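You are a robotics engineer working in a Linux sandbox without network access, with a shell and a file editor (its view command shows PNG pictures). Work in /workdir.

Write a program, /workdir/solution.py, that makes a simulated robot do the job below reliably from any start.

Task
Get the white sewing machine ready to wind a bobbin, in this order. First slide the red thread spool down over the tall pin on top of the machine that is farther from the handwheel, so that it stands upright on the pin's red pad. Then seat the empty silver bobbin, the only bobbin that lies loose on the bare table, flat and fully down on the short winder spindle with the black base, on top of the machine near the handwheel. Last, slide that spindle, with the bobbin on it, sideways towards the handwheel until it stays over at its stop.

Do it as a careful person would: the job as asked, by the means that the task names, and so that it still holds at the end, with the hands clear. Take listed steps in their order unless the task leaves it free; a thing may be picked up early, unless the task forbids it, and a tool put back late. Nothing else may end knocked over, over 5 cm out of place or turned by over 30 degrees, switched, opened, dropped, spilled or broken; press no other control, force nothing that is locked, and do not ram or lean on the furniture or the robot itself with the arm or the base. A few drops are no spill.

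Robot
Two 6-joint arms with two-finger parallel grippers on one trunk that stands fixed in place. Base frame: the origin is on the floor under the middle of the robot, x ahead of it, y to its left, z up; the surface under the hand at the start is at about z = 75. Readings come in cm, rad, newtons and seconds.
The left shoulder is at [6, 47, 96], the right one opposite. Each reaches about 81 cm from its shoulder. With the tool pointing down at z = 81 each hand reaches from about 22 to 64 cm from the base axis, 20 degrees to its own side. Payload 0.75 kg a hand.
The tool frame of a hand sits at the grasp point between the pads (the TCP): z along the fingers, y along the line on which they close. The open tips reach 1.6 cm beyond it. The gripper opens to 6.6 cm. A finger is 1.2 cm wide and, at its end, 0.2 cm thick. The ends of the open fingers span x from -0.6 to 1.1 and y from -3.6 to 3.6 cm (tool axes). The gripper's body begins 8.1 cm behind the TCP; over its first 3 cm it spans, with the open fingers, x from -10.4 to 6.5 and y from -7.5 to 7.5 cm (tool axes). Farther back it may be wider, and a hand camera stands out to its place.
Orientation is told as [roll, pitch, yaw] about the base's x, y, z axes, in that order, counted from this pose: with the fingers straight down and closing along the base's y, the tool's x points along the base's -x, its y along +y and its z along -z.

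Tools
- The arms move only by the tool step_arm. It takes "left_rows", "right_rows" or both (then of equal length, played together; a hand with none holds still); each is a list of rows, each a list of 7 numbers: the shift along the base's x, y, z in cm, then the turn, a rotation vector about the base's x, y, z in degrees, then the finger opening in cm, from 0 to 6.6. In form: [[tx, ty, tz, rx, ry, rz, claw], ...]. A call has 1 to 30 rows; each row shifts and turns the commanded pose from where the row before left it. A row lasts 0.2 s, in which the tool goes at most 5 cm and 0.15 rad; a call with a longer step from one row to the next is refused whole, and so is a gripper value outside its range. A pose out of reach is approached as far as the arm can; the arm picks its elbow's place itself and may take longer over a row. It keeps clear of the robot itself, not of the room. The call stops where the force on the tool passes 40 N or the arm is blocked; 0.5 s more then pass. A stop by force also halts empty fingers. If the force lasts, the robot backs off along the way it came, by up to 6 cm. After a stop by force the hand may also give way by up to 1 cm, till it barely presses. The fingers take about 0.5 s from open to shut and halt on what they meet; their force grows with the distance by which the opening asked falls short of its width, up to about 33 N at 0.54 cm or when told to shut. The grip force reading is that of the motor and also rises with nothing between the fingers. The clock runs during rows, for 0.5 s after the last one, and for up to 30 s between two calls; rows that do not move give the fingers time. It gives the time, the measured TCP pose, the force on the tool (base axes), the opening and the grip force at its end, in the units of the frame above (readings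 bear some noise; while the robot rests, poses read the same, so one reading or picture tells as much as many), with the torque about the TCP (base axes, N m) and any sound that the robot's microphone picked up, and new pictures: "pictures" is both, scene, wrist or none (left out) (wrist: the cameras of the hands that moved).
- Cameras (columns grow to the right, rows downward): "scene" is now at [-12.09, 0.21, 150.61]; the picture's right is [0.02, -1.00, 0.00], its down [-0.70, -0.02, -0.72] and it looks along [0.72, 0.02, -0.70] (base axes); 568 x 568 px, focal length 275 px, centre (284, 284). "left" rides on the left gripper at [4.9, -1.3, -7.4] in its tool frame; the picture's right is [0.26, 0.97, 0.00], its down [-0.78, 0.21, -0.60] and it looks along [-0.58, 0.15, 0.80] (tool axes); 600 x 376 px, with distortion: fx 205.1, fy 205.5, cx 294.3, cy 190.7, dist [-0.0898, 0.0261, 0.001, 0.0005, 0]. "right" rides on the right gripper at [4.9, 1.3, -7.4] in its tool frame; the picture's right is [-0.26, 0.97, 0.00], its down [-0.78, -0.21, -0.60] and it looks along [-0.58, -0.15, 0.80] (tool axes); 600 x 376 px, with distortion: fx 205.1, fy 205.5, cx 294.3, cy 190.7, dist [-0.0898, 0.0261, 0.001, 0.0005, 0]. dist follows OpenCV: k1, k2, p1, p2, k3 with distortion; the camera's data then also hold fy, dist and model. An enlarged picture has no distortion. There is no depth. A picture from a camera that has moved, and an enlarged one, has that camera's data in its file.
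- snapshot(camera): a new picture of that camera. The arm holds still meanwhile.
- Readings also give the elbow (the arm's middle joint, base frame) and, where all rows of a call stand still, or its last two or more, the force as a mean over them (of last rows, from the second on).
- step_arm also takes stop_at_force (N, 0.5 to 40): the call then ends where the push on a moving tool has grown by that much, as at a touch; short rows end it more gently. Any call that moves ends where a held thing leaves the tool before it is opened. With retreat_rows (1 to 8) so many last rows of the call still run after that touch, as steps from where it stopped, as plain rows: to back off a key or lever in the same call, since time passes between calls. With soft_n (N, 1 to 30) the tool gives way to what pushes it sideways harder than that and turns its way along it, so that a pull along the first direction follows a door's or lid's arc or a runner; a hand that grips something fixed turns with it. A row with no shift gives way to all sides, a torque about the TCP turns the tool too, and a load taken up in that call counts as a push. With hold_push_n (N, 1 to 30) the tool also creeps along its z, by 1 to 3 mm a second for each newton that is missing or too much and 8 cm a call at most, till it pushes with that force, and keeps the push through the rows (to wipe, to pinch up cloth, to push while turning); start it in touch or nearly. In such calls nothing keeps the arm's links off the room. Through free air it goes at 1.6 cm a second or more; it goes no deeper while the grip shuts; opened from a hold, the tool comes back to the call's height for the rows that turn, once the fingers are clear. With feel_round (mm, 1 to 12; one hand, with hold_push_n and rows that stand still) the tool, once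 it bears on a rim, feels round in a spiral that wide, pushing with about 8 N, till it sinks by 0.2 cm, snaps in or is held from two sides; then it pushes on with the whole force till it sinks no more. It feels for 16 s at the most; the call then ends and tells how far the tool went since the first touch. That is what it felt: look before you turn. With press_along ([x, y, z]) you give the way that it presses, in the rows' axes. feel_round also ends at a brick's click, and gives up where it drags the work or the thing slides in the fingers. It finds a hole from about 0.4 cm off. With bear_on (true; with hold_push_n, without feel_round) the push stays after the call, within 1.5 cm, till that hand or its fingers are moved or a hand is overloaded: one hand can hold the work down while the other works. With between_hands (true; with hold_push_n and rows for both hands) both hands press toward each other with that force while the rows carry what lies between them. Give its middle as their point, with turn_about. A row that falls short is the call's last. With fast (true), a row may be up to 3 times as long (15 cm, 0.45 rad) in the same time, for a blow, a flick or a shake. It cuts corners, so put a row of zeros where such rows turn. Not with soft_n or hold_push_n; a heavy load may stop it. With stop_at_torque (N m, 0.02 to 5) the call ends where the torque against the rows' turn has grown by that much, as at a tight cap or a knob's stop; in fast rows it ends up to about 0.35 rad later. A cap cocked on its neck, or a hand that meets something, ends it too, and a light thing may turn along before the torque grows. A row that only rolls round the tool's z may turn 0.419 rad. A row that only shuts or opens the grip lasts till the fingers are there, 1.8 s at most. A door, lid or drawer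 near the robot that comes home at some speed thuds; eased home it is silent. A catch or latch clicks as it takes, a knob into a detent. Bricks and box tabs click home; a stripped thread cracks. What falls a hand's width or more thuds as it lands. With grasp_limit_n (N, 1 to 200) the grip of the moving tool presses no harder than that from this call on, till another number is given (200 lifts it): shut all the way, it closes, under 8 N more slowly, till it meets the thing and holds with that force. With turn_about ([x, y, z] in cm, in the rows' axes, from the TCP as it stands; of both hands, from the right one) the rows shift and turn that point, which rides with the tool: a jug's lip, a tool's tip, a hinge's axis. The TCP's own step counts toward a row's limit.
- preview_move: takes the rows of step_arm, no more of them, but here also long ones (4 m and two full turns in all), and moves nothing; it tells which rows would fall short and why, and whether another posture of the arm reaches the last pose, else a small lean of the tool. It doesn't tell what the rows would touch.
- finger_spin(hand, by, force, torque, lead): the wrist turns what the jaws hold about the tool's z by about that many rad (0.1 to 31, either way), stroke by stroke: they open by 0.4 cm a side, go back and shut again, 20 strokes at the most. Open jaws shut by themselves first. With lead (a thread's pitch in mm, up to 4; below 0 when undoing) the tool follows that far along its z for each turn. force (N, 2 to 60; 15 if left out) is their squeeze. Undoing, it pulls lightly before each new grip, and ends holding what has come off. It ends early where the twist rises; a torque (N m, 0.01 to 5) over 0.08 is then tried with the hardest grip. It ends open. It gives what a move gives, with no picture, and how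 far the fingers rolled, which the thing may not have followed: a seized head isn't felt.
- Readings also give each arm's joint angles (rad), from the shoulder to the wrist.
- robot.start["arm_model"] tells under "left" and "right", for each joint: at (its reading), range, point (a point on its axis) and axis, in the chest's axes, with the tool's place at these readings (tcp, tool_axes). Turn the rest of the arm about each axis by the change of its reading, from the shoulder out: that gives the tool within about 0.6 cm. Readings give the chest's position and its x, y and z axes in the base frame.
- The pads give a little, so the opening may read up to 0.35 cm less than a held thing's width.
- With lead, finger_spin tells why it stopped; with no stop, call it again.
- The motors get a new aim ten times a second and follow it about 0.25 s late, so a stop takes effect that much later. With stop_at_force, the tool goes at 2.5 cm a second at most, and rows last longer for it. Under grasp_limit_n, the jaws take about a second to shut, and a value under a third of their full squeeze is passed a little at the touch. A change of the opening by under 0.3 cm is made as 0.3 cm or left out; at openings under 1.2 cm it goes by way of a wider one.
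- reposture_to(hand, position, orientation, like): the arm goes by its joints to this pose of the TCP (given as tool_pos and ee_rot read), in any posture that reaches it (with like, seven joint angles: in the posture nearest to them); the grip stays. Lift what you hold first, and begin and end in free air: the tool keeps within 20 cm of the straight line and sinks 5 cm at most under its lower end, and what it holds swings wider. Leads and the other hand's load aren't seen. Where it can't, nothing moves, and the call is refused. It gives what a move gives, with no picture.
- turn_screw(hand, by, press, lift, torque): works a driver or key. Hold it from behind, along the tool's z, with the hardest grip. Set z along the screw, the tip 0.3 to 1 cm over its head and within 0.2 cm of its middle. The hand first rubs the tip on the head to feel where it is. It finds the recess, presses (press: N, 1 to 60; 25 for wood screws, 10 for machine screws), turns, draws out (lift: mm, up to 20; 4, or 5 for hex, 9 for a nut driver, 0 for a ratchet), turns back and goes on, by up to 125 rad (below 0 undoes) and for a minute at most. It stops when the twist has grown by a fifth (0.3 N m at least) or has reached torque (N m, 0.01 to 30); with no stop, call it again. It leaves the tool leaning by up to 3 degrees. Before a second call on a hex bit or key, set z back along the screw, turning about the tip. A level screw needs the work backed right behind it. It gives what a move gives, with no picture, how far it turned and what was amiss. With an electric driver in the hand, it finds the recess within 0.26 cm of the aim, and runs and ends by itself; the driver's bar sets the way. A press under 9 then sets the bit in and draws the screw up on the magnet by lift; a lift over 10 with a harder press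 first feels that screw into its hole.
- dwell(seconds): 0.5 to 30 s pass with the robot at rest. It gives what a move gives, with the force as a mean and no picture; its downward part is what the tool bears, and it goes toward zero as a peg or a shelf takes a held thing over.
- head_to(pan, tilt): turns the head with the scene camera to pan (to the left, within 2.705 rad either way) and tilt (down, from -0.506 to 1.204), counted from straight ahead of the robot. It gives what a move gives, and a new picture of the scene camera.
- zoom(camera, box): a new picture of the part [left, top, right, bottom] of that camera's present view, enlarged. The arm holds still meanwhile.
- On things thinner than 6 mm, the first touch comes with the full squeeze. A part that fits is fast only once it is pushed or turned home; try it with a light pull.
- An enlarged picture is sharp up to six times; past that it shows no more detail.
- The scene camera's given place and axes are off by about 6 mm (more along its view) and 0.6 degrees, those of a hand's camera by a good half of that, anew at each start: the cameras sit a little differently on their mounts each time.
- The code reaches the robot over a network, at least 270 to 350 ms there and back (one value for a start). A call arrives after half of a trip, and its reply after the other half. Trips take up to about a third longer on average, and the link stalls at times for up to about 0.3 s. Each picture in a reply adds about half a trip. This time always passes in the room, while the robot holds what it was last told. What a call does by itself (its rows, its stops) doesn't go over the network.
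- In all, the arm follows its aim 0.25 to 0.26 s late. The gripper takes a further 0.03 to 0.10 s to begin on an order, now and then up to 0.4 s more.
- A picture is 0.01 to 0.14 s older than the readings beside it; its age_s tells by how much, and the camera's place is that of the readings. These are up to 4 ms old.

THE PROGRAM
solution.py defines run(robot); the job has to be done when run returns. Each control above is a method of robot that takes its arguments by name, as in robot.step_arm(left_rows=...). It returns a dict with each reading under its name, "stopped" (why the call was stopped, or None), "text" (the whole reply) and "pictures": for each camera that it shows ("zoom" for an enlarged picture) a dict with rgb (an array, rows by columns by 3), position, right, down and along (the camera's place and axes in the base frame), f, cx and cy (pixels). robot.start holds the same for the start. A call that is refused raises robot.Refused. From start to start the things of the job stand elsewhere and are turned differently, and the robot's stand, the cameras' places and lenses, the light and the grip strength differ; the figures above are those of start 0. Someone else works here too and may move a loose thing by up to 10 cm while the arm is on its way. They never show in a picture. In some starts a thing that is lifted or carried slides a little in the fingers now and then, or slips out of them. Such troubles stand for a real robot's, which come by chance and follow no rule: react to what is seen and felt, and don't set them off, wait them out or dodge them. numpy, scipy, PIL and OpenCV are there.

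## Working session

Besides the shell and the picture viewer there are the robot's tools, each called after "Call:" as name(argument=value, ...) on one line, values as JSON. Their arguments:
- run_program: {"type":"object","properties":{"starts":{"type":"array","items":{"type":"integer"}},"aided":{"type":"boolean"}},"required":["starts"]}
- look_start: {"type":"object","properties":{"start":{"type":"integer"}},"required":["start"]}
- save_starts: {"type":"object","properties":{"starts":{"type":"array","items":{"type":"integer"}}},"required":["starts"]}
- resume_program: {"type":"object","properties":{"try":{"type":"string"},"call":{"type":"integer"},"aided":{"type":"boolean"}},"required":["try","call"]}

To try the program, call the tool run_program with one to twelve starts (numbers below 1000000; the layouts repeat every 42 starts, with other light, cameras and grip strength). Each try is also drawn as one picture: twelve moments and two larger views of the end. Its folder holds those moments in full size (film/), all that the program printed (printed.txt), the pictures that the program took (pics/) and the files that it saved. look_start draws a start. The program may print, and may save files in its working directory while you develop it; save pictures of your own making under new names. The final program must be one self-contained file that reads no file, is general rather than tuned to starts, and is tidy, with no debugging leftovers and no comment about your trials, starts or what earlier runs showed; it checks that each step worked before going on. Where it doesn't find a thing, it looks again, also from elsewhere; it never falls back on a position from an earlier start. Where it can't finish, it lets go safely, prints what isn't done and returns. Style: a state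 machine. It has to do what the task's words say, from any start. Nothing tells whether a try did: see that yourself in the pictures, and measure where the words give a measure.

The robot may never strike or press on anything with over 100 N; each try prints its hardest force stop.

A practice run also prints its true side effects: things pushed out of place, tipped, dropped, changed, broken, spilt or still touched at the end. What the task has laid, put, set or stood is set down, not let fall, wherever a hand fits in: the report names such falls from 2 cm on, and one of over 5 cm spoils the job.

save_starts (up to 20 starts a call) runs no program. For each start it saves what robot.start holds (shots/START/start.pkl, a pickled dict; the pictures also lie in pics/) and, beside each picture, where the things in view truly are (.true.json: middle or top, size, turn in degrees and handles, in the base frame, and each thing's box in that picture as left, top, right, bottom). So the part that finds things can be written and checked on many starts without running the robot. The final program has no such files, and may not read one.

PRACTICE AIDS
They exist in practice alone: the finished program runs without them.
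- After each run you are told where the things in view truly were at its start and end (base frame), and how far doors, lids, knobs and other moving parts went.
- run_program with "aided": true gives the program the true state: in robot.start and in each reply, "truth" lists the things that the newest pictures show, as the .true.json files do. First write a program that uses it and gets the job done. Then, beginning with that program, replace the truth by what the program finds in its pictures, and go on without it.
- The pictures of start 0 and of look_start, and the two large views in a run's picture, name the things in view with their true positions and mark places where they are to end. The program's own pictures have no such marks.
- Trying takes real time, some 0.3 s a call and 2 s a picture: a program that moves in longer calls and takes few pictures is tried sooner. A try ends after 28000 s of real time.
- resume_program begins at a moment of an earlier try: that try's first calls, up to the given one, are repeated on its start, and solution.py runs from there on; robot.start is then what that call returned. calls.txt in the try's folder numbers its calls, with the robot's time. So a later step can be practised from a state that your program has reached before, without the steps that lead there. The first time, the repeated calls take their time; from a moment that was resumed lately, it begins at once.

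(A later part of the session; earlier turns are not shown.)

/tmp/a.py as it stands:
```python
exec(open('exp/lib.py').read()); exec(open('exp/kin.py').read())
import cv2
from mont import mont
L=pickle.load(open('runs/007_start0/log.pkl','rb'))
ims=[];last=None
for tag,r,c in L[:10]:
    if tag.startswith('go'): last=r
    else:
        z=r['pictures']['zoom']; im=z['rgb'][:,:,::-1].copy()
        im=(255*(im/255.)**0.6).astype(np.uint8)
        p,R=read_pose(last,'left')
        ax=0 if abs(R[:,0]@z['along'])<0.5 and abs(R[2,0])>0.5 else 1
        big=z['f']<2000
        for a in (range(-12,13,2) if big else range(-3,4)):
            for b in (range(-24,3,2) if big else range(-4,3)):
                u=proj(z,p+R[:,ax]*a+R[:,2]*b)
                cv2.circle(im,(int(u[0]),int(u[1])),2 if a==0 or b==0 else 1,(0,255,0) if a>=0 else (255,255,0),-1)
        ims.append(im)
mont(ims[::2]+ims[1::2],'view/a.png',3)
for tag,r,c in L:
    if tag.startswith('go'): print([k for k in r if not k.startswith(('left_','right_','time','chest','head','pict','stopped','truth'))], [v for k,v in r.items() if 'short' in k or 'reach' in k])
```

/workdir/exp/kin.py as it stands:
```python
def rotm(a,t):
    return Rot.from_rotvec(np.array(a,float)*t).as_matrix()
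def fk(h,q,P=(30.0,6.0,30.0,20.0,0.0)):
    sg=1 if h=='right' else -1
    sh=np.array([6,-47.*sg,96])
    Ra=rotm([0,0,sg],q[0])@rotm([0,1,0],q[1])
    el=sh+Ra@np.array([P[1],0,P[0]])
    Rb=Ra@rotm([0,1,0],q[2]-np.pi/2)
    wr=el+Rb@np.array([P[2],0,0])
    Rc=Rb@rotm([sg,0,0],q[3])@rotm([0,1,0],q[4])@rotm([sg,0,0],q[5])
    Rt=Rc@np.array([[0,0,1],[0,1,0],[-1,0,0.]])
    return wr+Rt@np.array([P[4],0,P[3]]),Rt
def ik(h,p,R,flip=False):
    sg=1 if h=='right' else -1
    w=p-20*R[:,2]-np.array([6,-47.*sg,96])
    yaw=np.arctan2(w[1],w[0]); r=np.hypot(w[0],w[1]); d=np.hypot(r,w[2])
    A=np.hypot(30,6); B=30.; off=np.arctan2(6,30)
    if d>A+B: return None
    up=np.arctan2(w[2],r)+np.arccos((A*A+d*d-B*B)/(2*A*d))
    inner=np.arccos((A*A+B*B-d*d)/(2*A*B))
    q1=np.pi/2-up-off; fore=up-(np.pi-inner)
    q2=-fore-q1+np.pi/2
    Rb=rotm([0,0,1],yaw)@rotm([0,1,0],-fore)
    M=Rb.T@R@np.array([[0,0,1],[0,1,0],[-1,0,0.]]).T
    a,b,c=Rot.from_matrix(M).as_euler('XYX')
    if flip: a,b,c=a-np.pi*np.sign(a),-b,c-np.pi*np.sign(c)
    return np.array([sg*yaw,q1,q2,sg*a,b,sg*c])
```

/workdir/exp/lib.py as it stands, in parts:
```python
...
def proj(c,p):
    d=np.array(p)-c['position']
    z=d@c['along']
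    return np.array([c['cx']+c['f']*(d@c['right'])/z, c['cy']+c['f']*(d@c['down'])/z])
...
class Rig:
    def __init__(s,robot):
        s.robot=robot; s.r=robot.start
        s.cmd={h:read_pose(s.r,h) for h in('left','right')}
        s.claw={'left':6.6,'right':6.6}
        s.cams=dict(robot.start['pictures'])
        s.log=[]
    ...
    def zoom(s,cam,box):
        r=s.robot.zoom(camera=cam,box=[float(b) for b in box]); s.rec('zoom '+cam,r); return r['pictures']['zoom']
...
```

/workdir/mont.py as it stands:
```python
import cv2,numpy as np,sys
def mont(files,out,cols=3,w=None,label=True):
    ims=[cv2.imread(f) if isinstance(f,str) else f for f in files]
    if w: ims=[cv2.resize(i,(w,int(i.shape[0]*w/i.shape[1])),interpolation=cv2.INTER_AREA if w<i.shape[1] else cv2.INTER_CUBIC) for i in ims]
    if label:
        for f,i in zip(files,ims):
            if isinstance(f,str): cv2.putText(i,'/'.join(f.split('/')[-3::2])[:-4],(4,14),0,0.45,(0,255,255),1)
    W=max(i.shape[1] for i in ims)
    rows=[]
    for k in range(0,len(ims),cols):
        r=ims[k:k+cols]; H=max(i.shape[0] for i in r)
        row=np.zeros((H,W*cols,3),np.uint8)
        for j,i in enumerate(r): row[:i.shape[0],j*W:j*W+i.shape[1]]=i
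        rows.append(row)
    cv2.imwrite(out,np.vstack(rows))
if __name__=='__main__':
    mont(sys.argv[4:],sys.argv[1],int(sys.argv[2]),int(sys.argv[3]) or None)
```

View /workdir/view/a.png

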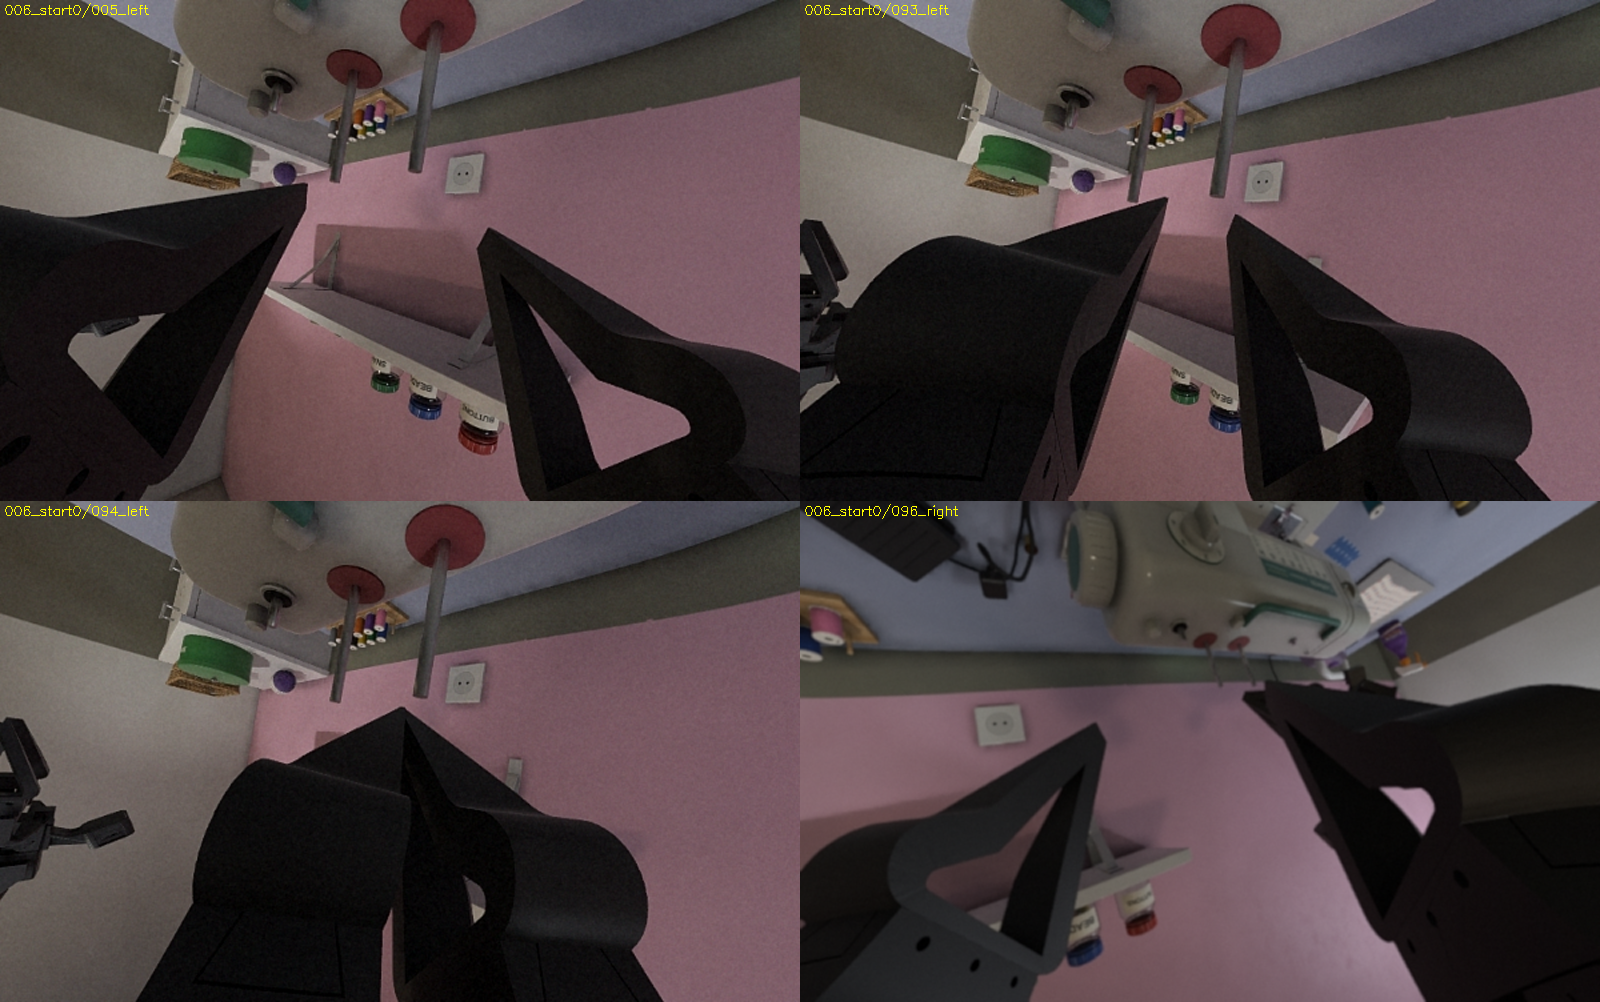

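```bash
cd /workdir; python3 - < /tmp/a.py | cut -c1-400
```

```text
["left joints allow a turn about the tool's z of"] []
["left joints allow a turn about the tool's z of"] []
["left joints allow a turn about the tool's z of"] []
["left joints allow a turn about the tool's z of"] []
["left joints allow a turn about the tool's z of"] []
["left joints allow a turn about the tool's z of"] []
["left joints allow a turn about the tool's z of"] []
['left hand out of reach, approached as far as the arm can', "left joints allow a turn about the tool's z of"] ['row 6 (row 6: the arm is stretched; short by 1.1 cm and 0.087 rad)']
["left joints allow a turn about the tool's z of"] []
["right joints allow a turn about the tool's z of"] []
["right joints allow a turn about the tool's z of"] []
["right joints allow a turn about the tool's z of"] []
["right joints allow a turn about the tool's z of"] []
["right joints allow a turn about the tool's z of"] []
["right joints allow a turn about the tool's z of"] []
['right hand out of reach, approached as far as the arm can', "right joints allow a turn about the tool's z of"] ["row 2 (row 2: the arm can't take that pose from this posture; short by 0.7 cm and 0.035 rad)"]
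['right hand out of reach, approached as far as the arm can', "right joints allow a turn about the tool's z of"] ["row 1 (row 1: the arm can't take that pose from this posture; short by 0.7 cm and 0.087 rad)"]
["left joints allow a turn about the tool's z of"] []
["left joints allow a turn about the tool's z of", 'stops so far'] []
```

View /workdir/view/a.png

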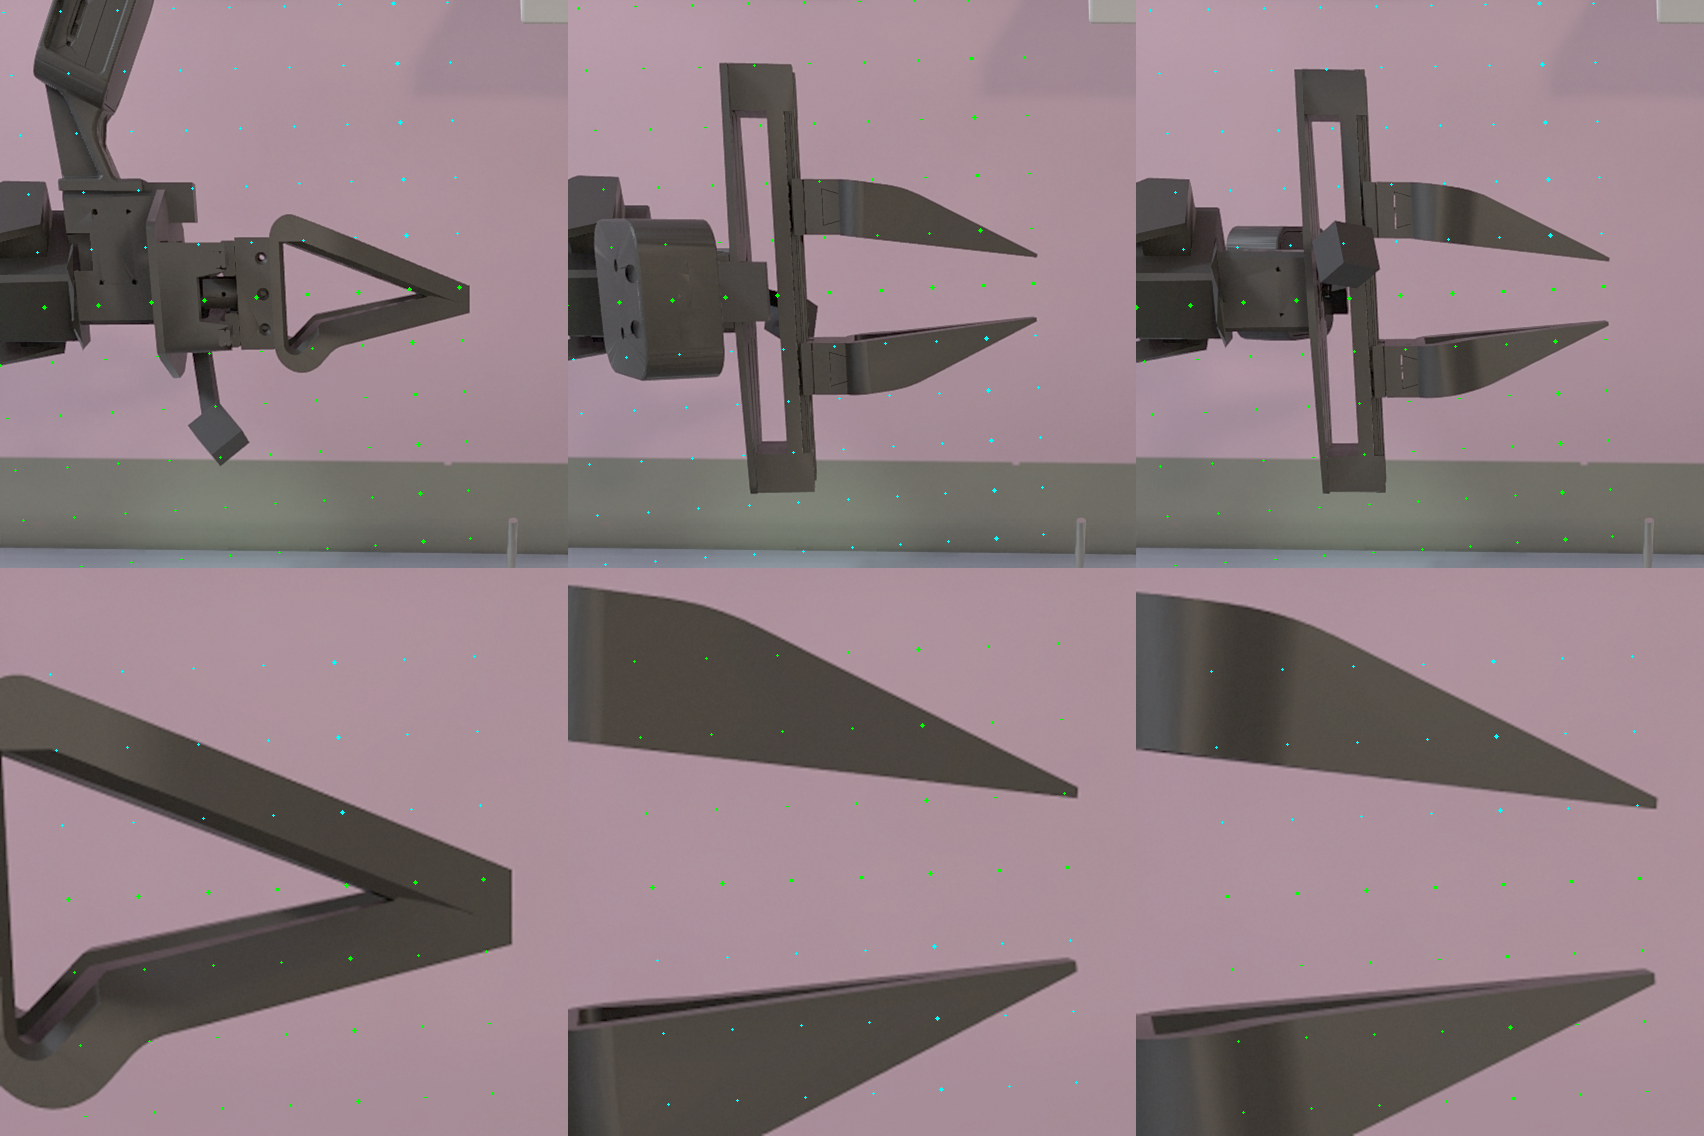

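```bash
cd /workdir
ls runs/007_start0/pics/*zoom.png | tr '\n' ' '; python3 - <<'E'
import glob,cv2,numpy as np
from mont import mont
f=sorted(glob.glob('runs/007_start0/pics/*zoom.png'))[6:]
f=[f[i] for i in (2,3,9,11,13,15,17,19,20)]
mont(f,'view/a.png',3)
E
```

```text
runs/007_start0/pics/004_zoom.png runs/007_start0/pics/005_zoom.png runs/007_start0/pics/007_zoom.png runs/007_start0/pics/008_zoom.png runs/007_start0/pics/012_zoom.png runs/007_start0/pics/013_zoom.png runs/007_start0/pics/016_zoom.png runs/007_start0/pics/017_zoom.png runs/007_start0/pics/019_zoom.png runs/007_start0/pics/022_zoom.png runs/007_start0/pics/024_zoom.png runs/007_start0/pics/025_zoom.png runs/007_start0/pics/028_zoom.png runs/007_start0/pics/029_zoom.png runs/007_start0/pics/031_zoom.png runs/007_start0/pics/034_zoom.png runs/007_start0/pics/035_zoom.png runs/007_start0/pics/037_zoom.png runs/007_start0/pics/038_zoom.png runs/007_start0/pics/041_zoom.png runs/007_start0/pics/042_zoom.png runs/007_start0/pics/046_zoom.png runs/007_start0/pics/048_zoom.png runs/007_start0/pics/050_zoom.png runs/007_start0/pics/053_zoom.png runs/007_start0/pics/055_zoom.png Traceback (most recent call last):
  File "<stdin>", line 4, in <module>
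IndexError: list index out of range
```

View /workdir/view/a.png

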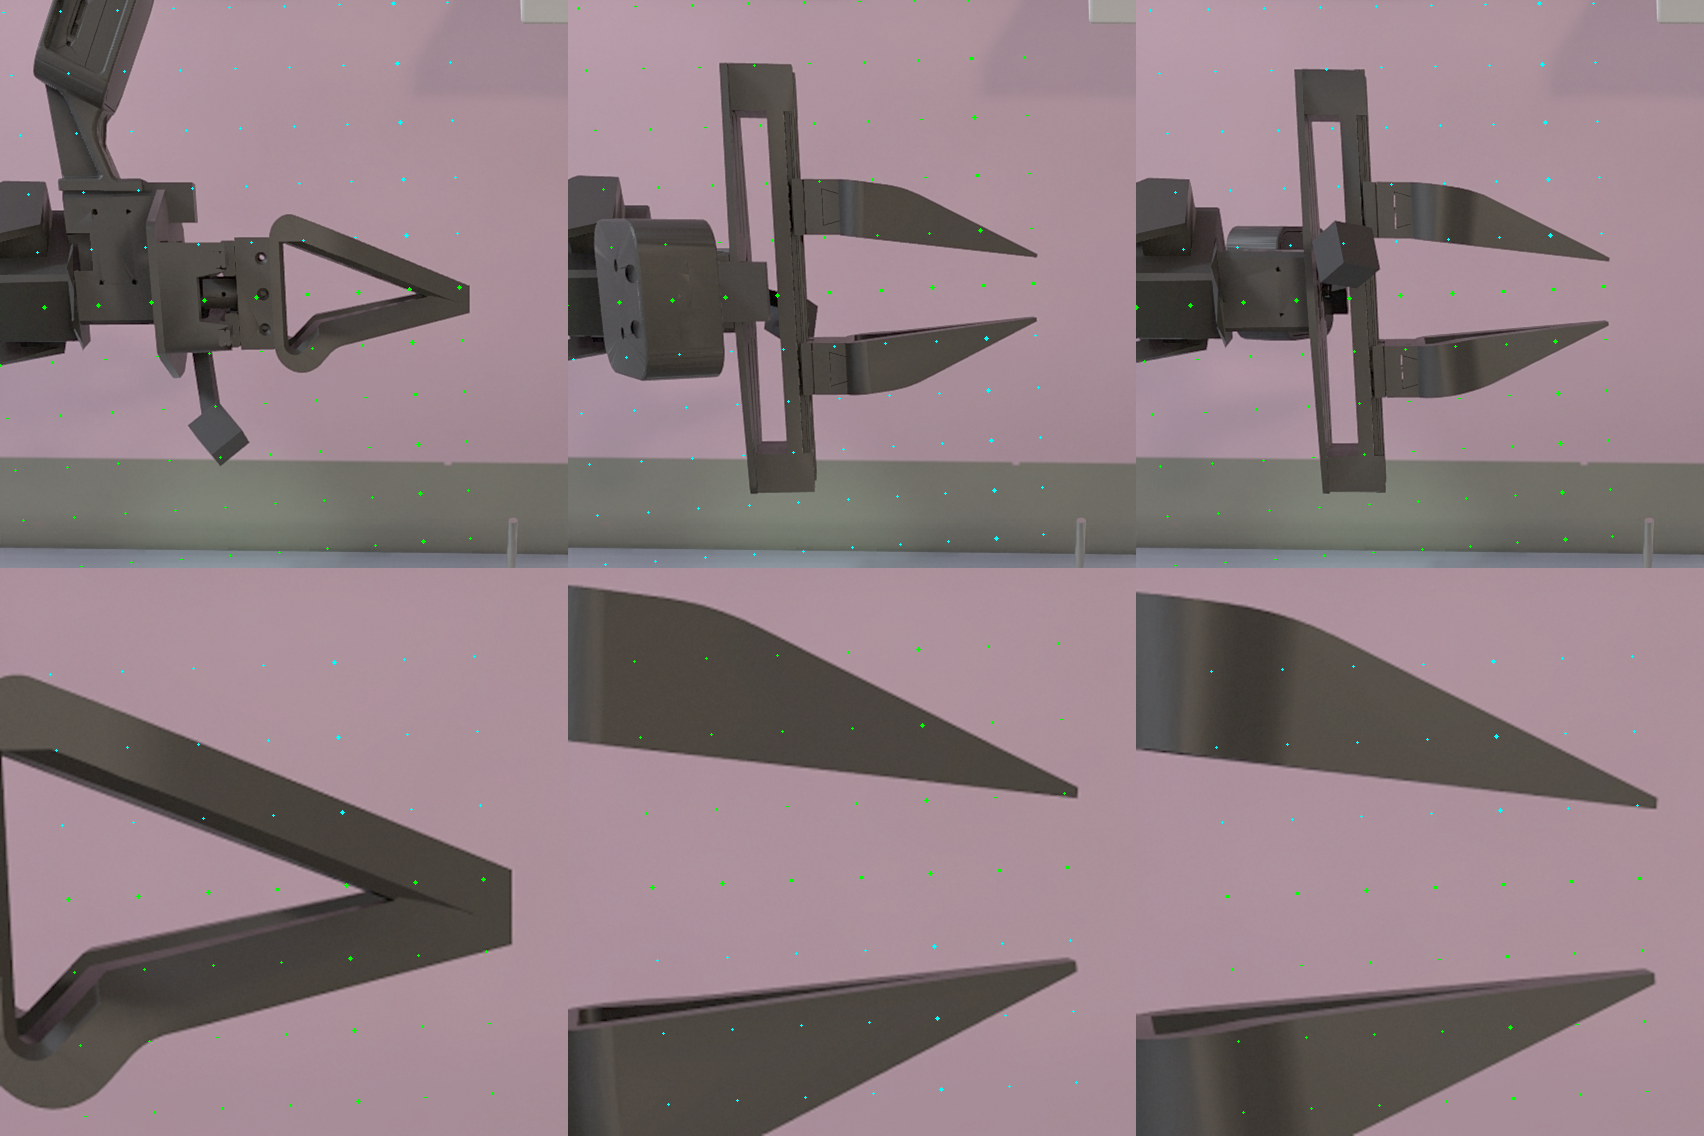

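```bash
cd /workdir; python3 mont.py view/b.png 3 0 runs/007_start0/pics/{019,022,031,034,037,041,046,050,055}_zoom.png && echo ok
```

```text
ok
```

View /workdir/view/b.png

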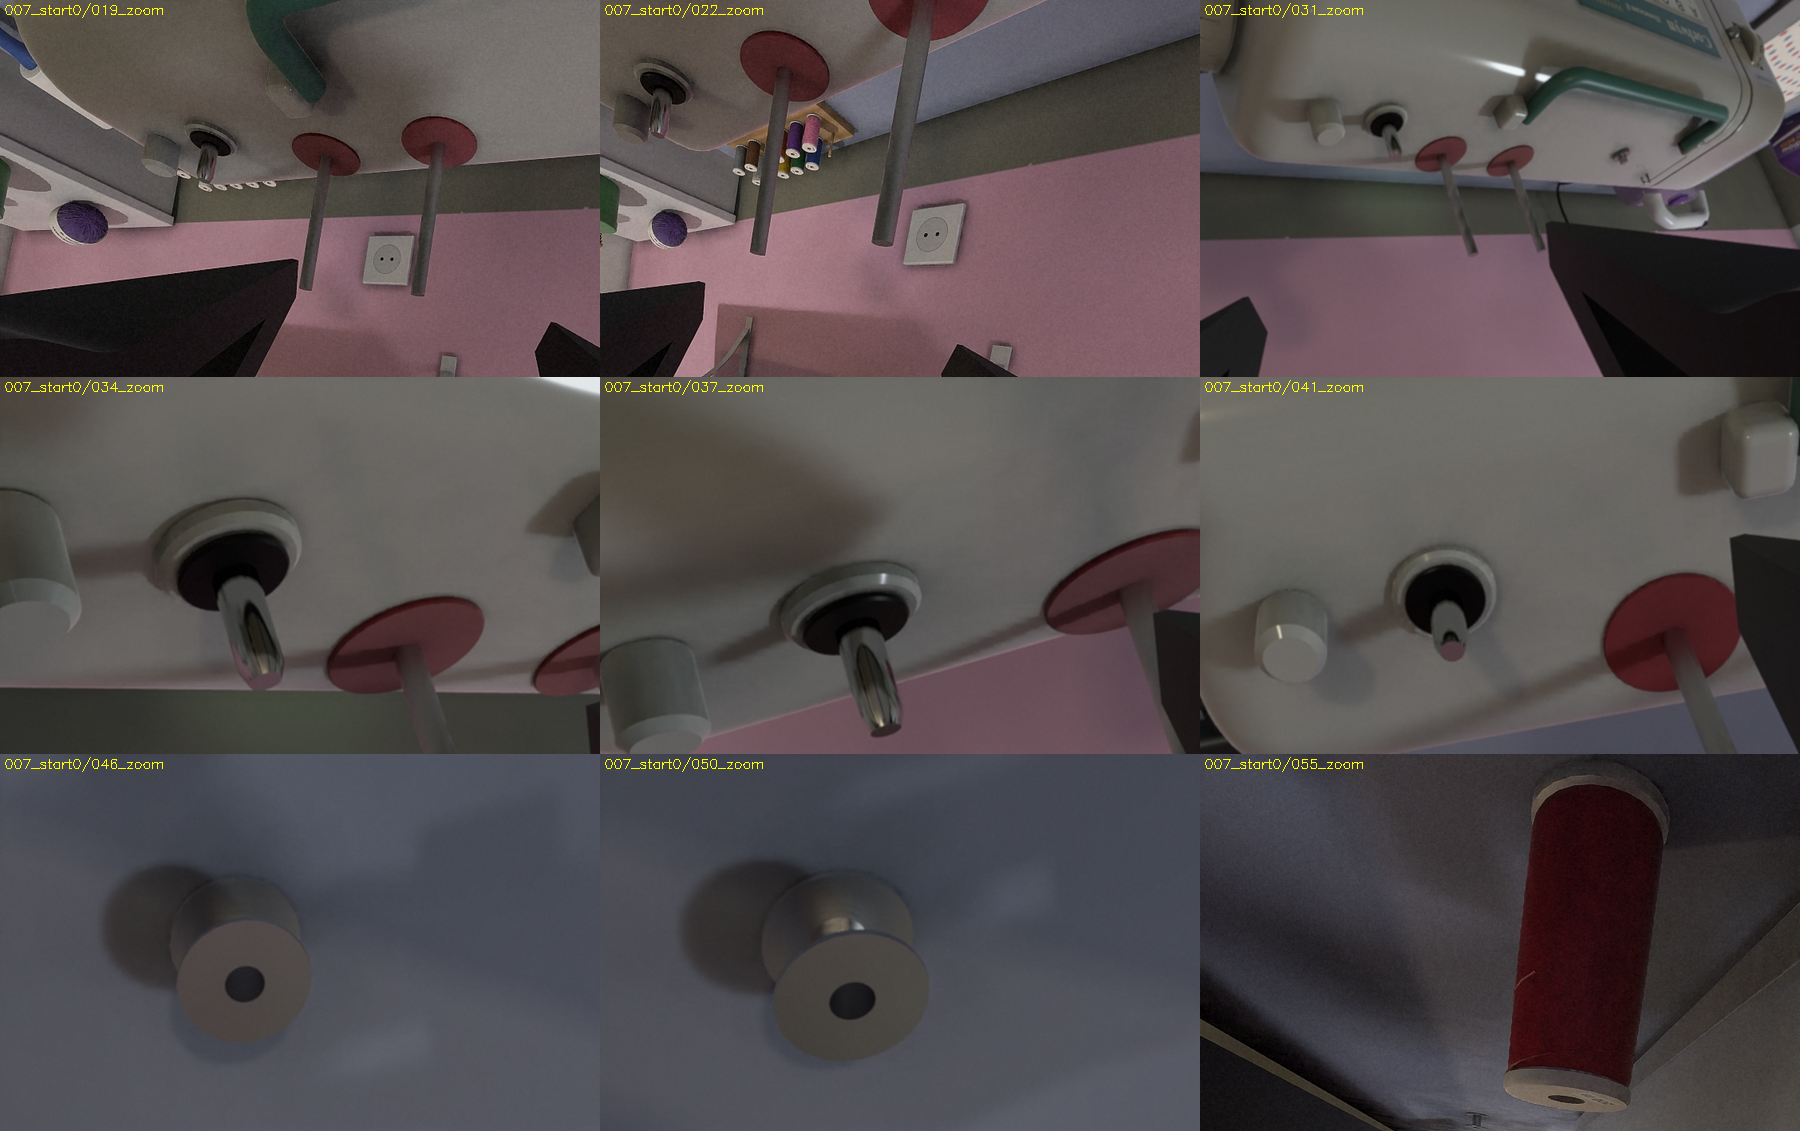

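```bash
mkdir -p /workdir/src; cd /workdir; cat > exp/vis.py <<'E'
import cv2
from scipy.ndimage import gaussian_filter1d
def unit(v): return v/np.linalg.norm(v,axis=-1,keepdims=True)
def frame(p=(0,0,0),R=np.eye(3)):
    T=np.eye(4); T[:3,:3]=R; T[:3,3]=p; return T
def inv(T): return frame(-T[:3,:3].T@T[:3,3],T[:3,:3].T)
def apply(T,P): return np.asarray(P,float)@T[:3,:3].T+T[:3,3]
def rot(v): return Rot.from_rotvec(v).as_matrix()
class View:
    def __init__(s,pic):
        s.rgb=pic['rgb']; s.img=s.rgb.astype(np.float32)
        U,_,V=np.linalg.svd(np.column_stack([pic['right'],pic['down'],pic['along']]))
        s.T=frame(pic['position'],U@V)
        s.f=np.array([pic['f'],pic.get('fy',pic['f'])]); s.c=np.array([pic['cx'],pic['cy']])-0.5
        s.dist=np.array(pic.get('dist',np.zeros(5)))
        s.size=np.array(s.rgb.shape[1::-1])
    @property
    def eye(s): return s.T[:3,3]
    def project(s,P):
        Q=apply(inv(s.T),P); z=np.maximum(Q[...,2],1e-3); x=Q[...,0]/z; y=Q[...,1]/z
        k1,k2,p1,p2,_=s.dist; r2=x*x+y*y; g=1+k1*r2+k2*r2*r2
        return np.stack([x*g+2*p1*x*y+p2*(r2+2*x*x),y*g+p1*(r2+2*y*y)+2*p2*x*y],-1)*s.f+s.c
    def ray(s,uv):
        K=np.array([[s.f[0],0,s.c[0]],[0,s.f[1],s.c[1]],[0,0,1]])
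        xy=cv2.undistortPoints(np.asarray(uv,float).reshape(-1,1,2),K,s.dist).reshape(np.shape(uv))
        return unit(np.concatenate([xy,np.ones_like(xy[...,:1])],-1))@s.T[:3,:3].T
    def inside(s,uv,m=0): return np.all((uv>=m)&(uv<=s.size-1-m),-1)
    def sample(s,uv):
        m=uv.astype(np.float32).reshape(len(uv),-1,2)
        return cv2.remap(s.img,m,None,cv2.INTER_LINEAR,borderMode=cv2.BORDER_REPLICATE).reshape(uv.shape[:-1]+(3,))
def contour(feat,eye,n):
    kind,x,y=feat[:3]
    if kind=='ring':
        z,r=feat[3:5]; a=(np.arange(n)+.5)*2*np.pi/n
        out=np.column_stack([np.cos(a),np.sin(a),0*a])
        return np.array([x,y,z])+r*out,np.column_stack([-out[:,1],out[:,0],0*a]),out
    z0,r0,z1,r1=feat[3:7]; t=(np.arange(n//2)+.5)/(n//2)
    d=eye[:2]-[x,y]; D=np.hypot(*d); re=r0+(r1-r0)*(eye[2]-z0)/(z1-z0)
    h=np.arccos(np.clip(re/D,-1,1)); P=[];Tn=[];O=[]
    for a in np.arctan2(d[1],d[0])+np.array([h,-h]):
        o=np.array([np.cos(a),np.sin(a),0]); A=np.array([x,y,z0])+r0*o; B=np.array([x,y,z1])+r1*o
        P.append(A+t[:,None]*(B-A)); Tn.append(np.tile(unit(B-A),(len(t),1))); O.append(np.tile(o,(len(t),1)))
    return np.vstack(P),np.vstack(Tn),np.vstack(O)
def hidden(P,eye,solids,m=-0.02):
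    d=P-eye; hid=np.zeros(len(P),bool); a=d[:,0]**2+d[:,1]**2+1e-12; dz=np.where(abs(d[:,2])<1e-9,1e-9,d[:,2])
    for x,y,z0,z1,r in solids:
        e=eye[:2]-[x,y]; b=d[:,:2]@e; disc=b*b-a*(e@e-(r+m)**2); sq=np.sqrt(np.maximum(disc,0))
        ta,tb=(z0-m-eye[2])/dz,(z1+m-eye[2])/dz
        lo=np.maximum.reduce([(-b-sq)/a,np.minimum(ta,tb),0*a]); hi=np.minimum.reduce([(-b+sq)/a,np.maximum(ta,tb),0*a+1])
        hid|=(disc>0)&(lo<hi)
    return hid
def edges(v,uv,nrm,L,sig=1.0):
    s=np.arange(-L-3,L+4); tan=nrm[:,::-1]*[1,-1]
    pts=uv[:,None,None]+s[None,:,None,None]*nrm[:,None,None]+np.arange(-2,3)[None,None,:,None]*tan[:,None,None]
    return gaussian_filter1d(v.sample(pts).mean(2),sig,axis=1,order=1)[:,2:-2]
def peaks(g,sigma,floor=2.):
    L=(g.shape[1]-1)//2; a,b,c=g[:,:-2],g[:,1:-1],g[:,2:]
    pos=np.arange(-L+1,L)+np.clip(0.5*(a-c)/np.minimum(a-2*b+c,-1e-6),-.5,.5)
    w=np.where((b>=a)&(b>c)&(b>0),b*b/(b*b+floor**2)*np.abs(b)**0.3,0)*np.exp(-0.5*(pos/sigma)**2)
    k=w.argmax(1); i=np.arange(len(g))
    return pos[i,k],np.where(w[i,k]>0,b[i,k]**2/(b[i,k]**2+floor**2),0)
E
cat > /tmp/ba.py <<'E'
exec(open('exp/lib.py').read()); exec(open('exp/kin.py').read()); exec(open('exp/vis.py').read())
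from scipy.optimize import least_squares
from mont import mont
np.set_printoptions(suppress=True,linewidth=150,precision=3)
L=pickle.load(open('runs/007_start0/log.pkl','rb'))
views=[]
for i,(tag,r,c) in enumerate(L):
    if i>=10 and i<35 and tag.startswith('zoom'): views.append((tag,View(r['pictures']['zoom'])))
D0=dict(padr=1.3,p2x=0,p2y=-4.7,pinr=.25,pinh=5.2,wx=-1.8,wy=-8.6,br=.7,bz=.3,sr=.285,sz=1.4,tr=.19,tz=1.85,kx=-1.8,ky=-11.35,kr=.65,kz=1.15,k2r=.5,k2z=1.3,dr=.92,dz=.0,d2r=.8,d2z=.12)
fixed=['wy']
names=[k for k in D0 if k not in fixed]
def model(D):
    g=lambda *k:[D[x] for x in k]
    F=[('ring',0,0,0,D['padr']),('ring',D['p2x'],D['p2y'],0,D['padr']),
       ('side',0,0,.2,D['pinr'],5,D['pinr']),('side',D['p2x'],D['p2y'],.2,D['pinr'],5,D['pinr']),
       ('ring',0,0,D['pinh'],D['pinr']),('ring',D['p2x'],D['p2y'],D['pinh'],D['pinr']),
       ('ring',*g('wx','wy','bz','br')),('side',*g('wx','wy'),.4,D['sr'],1.3,D['sr']),('ring',*g('wx','wy','tz','tr')),
       ('side',*g('wx','wy','sz','sr','tz','tr')),
       ('side',*g('kx','ky'),0,D['kr'],1.0,D['kr']),('ring',*g('kx','ky','k2z','k2r')),('ring',*g('wx','wy','dz','dr'))]
    S=[(0,0,0,D['pinh'],D['pinr']),(D['p2x'],D['p2y'],0,D['pinh'],D['pinr']),(*g('wx','wy'),0,1.5,D['sr']),(*g('wx','wy'),0,D['tz'],D['tr']),(*g('wx','wy'),0,D['bz'],D['br']),(*g('kx','ky'),-.1,D['kz'],D['kr'])]
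    return F,S
def redness(v): 
    im=cv2.GaussianBlur(v.img,(0,0),1.5); return np.log((im[...,0]+8)/(im[...,1]+8))
poses=[];keep=[]
for tag,v in views:
    T=frame([45.1,-1.8,104.6]); F,S=model(D0)
    eye=apply(inv(T),v.eye)
    P=np.vstack([contour(f,eye,40)[0] for f in F[:2]+[F[6]]]); O=np.vstack([contour(f,eye,40)[2] for f in F[:2]+[F[6]]])
    G=cv2.GaussianBlur(np.log(v.img[...,1]+10),(0,0),2); Rr=np.clip(redness(v),0.1,1.0); best=(-9,)
    for dist in (-1.5,-.75,0,.75,1.5):
      T2=T.copy(); T2[:3,3]+=dist*unit(T[:3,3]+[-1,-4,0]-v.eye)
      ui=v.project(apply(T2,P-O*.15)); uo=v.project(apply(T2,P+O*.15)); W=int(v.f[0]*.16) if 'scene' not in tag else 40
      sh=np.stack(np.meshgrid(np.arange(-W,W+1,2),np.arange(-W,W+1,2)),-1).reshape(-1,1,2)
      def at(im,u): return cv2.remap(im,(u[None]+sh).astype(np.float32),None,cv2.INTER_LINEAR,borderMode=cv2.BORDER_REPLICATE)
      sc=np.clip(at(Rr,ui[:80])-at(Rr,uo[:80]),-1,.5).sum(1)+np.clip(at(G,uo[80:])-at(G,ui[80:]),-1,.5).sum(1)
      k=sc.argmax()
      if sc[k]>best[0]: best=(sc[k],T2,sh[k,0])
    _,T2,s=best; u=v.project(apply(T2,[-1,-4,0.])); Rr=Rot.align_vectors([v.ray(u+s)],[v.ray(u)])[0].as_matrix()
    poses.append(frame(v.eye-Rr@v.eye,Rr)@T2)
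def meas(v,T,D,sig):
    F,S=model(D); eye=apply(inv(T),v.eye); out=[]
    for f in F:
        P,Tn,O=contour(f,eye,40); uv=v.project(apply(T,P)); t=unit(v.project(apply(T,P+Tn*.01))-uv); n=t[:,::-1]*[1,-1]
        ok=~hidden(P,eye,S)&v.inside(uv,3)
        g=np.linalg.norm(edges(v,uv,n,int(2.5*sig)+2),axis=2); d,w=peaks(g,sig)
        out.append((uv+d[:,None]*n,n,w*ok))
    return [np.concatenate(x) for x in zip(*out)]
def pred(v,T,D):
    F,S=model(D); eye=apply(inv(T),v.eye)
    return v.project(apply(T,np.vstack([contour(f,eye,40)[0] for f in F])))
D=dict(D0)
for it,sig in enumerate([8,6,4,3,3,2,2,1.5,1.5,1.2]):
    M=[meas(v,T,D,sig) for (t,v),T in zip(views,poses)]
    for j,((t,v),m) in enumerate(zip(views,M)):
        r=least_squares(lambda x:np.r_[((pred(v,poses[j]@frame(x[:3],rot(x[3:])),D)-m[0])*m[1]).sum(1)*m[2],x[:3],x[3:]*20],np.zeros(6),loss='cauchy',f_scale=sig/3)
        poses[j]=poses[j]@frame(r.x[:3],rot(r.x[3:]))
    if it<3: continue
    def res(x):
        E=dict(D); E.update(zip(names,x[:len(names)])); y=x[len(names):].reshape(-1,6)
        return np.concatenate([((pred(v,T@frame(e[:3],rot(e[3:])),E)-m[0])*m[1]).sum(1)*m[2] for (t,v),T,m,e in zip(views,poses,M,y)]+[y.ravel()*.3,(x[:len(names)]-[D0[k] for k in names])])
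    r=least_squares(res,np.r_[[D[k] for k in names],np.zeros(6*len(views))],loss='cauchy',f_scale=sig/3,max_nfev=4)
    D.update(zip(names,r.x)); poses=[T@frame(e[:3],rot(e[3:])) for T,e in zip(poses,r.x[len(names):].reshape(-1,6))]
print({k:round(float(v),3) for k,v in D.items()})
ims=[]
for (t,v),T in zip(views,poses):
    m=meas(v,T,D,1.5); uv=pred(v,T,D); e=((uv-m[0])*m[1]).sum(1)
    print(t,T[:3,3]-[45.1,-1.8,104.6],Rot.from_matrix(T[:3,:3]).as_rotvec(degrees=True),np.median(abs(e[m[2]>.3])))
    im=v.rgb[:,:,::-1].copy()
    for u in uv[m[2]>0]: im[int(round(u[1])),int(round(u[0]))]=(0,255,0)
    ims.append(im)
mont([ims[i] for i in (2,3,9,11,13,6)],'view/a.png',3)
E
time python3 - < /tmp/ba.py
```

```text
{'padr': 1.314, 'p2x': -0.007, 'p2y': -4.601, 'pinr': 0.233, 'pinh': 5.303, 'wx': -1.811, 'wy': -8.6, 'br': 0.709, 'bz': 0.29, 'sr': 0.273, 'sz': 1.542, 'tr': 0.193, 'tz': 1.773, 'kx': -1.815, 'ky': -11.293, 'kr': 0.598, 'kz': 1.15, 'k2r': 0.449, 'k2z': 1.171, 'dr': 0.925, 'dz': -0.015, 'd2r': 0.8, 'd2z': 0.12}
zoom left [-0.157  0.255  0.614] [-2.913  1.423  1.006] 0.24647247791290777
zoom left [-0.131  0.234  0.596] [-3.02   1.325  0.97 ] 0.17539798468351503
zoom left [-0.439  0.314 -0.005] [-2.565  1.301  0.483] 0.24961705505846232
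zoom left [-0.151  0.431  0.479] [-1.228  2.651  1.009] 0.6729534268379195
zoom left [-0.445 -0.296  0.262] [-2.075  0.932 -0.694] 0.18752412497998172
zoom left [-0.177 -0.441 -0.092] [-3.628 -1.571 -1.41 ] 0.34955933690072105
zoom scene [0.037 0.308 0.918] [-0.159 -0.563  0.263] 0.2274887710809648
zoom scene [0.    0.31  0.945] [-0.134 -0.574  0.15 ] 0.18806654959917346
zoom right [ 0.66  -0.553 -1.263] [-4.817 -3.421  3.688] 0.32909798622131525
zoom right [ 0.771 -0.364 -1.067] [-5.101 -4.584 -2.108] 0.9736292250454415
zoom right [ 0.391 -0.247 -1.167] [-4.856 -3.384  4.04 ] 0.38405844569205205
zoom right [ 1.785 -0.831 -0.357] [-5.054 -4.877 -5.424] 0.6978446394205078
zoom right [ 0.511 -0.547 -0.569] [-5.531 -3.04   3.491] 0.3644187450408886
zoom right [ 0.381 -0.837 -0.653] [-2.827 -2.232 -0.314] 0.8121263384819049
zoom right [ 0.339 -0.77  -0.32 ] [1.733 4.581 2.144] 0.8924441933631887
real	0m30.562s
user	0m35.090s
sys	0m0.279s
```

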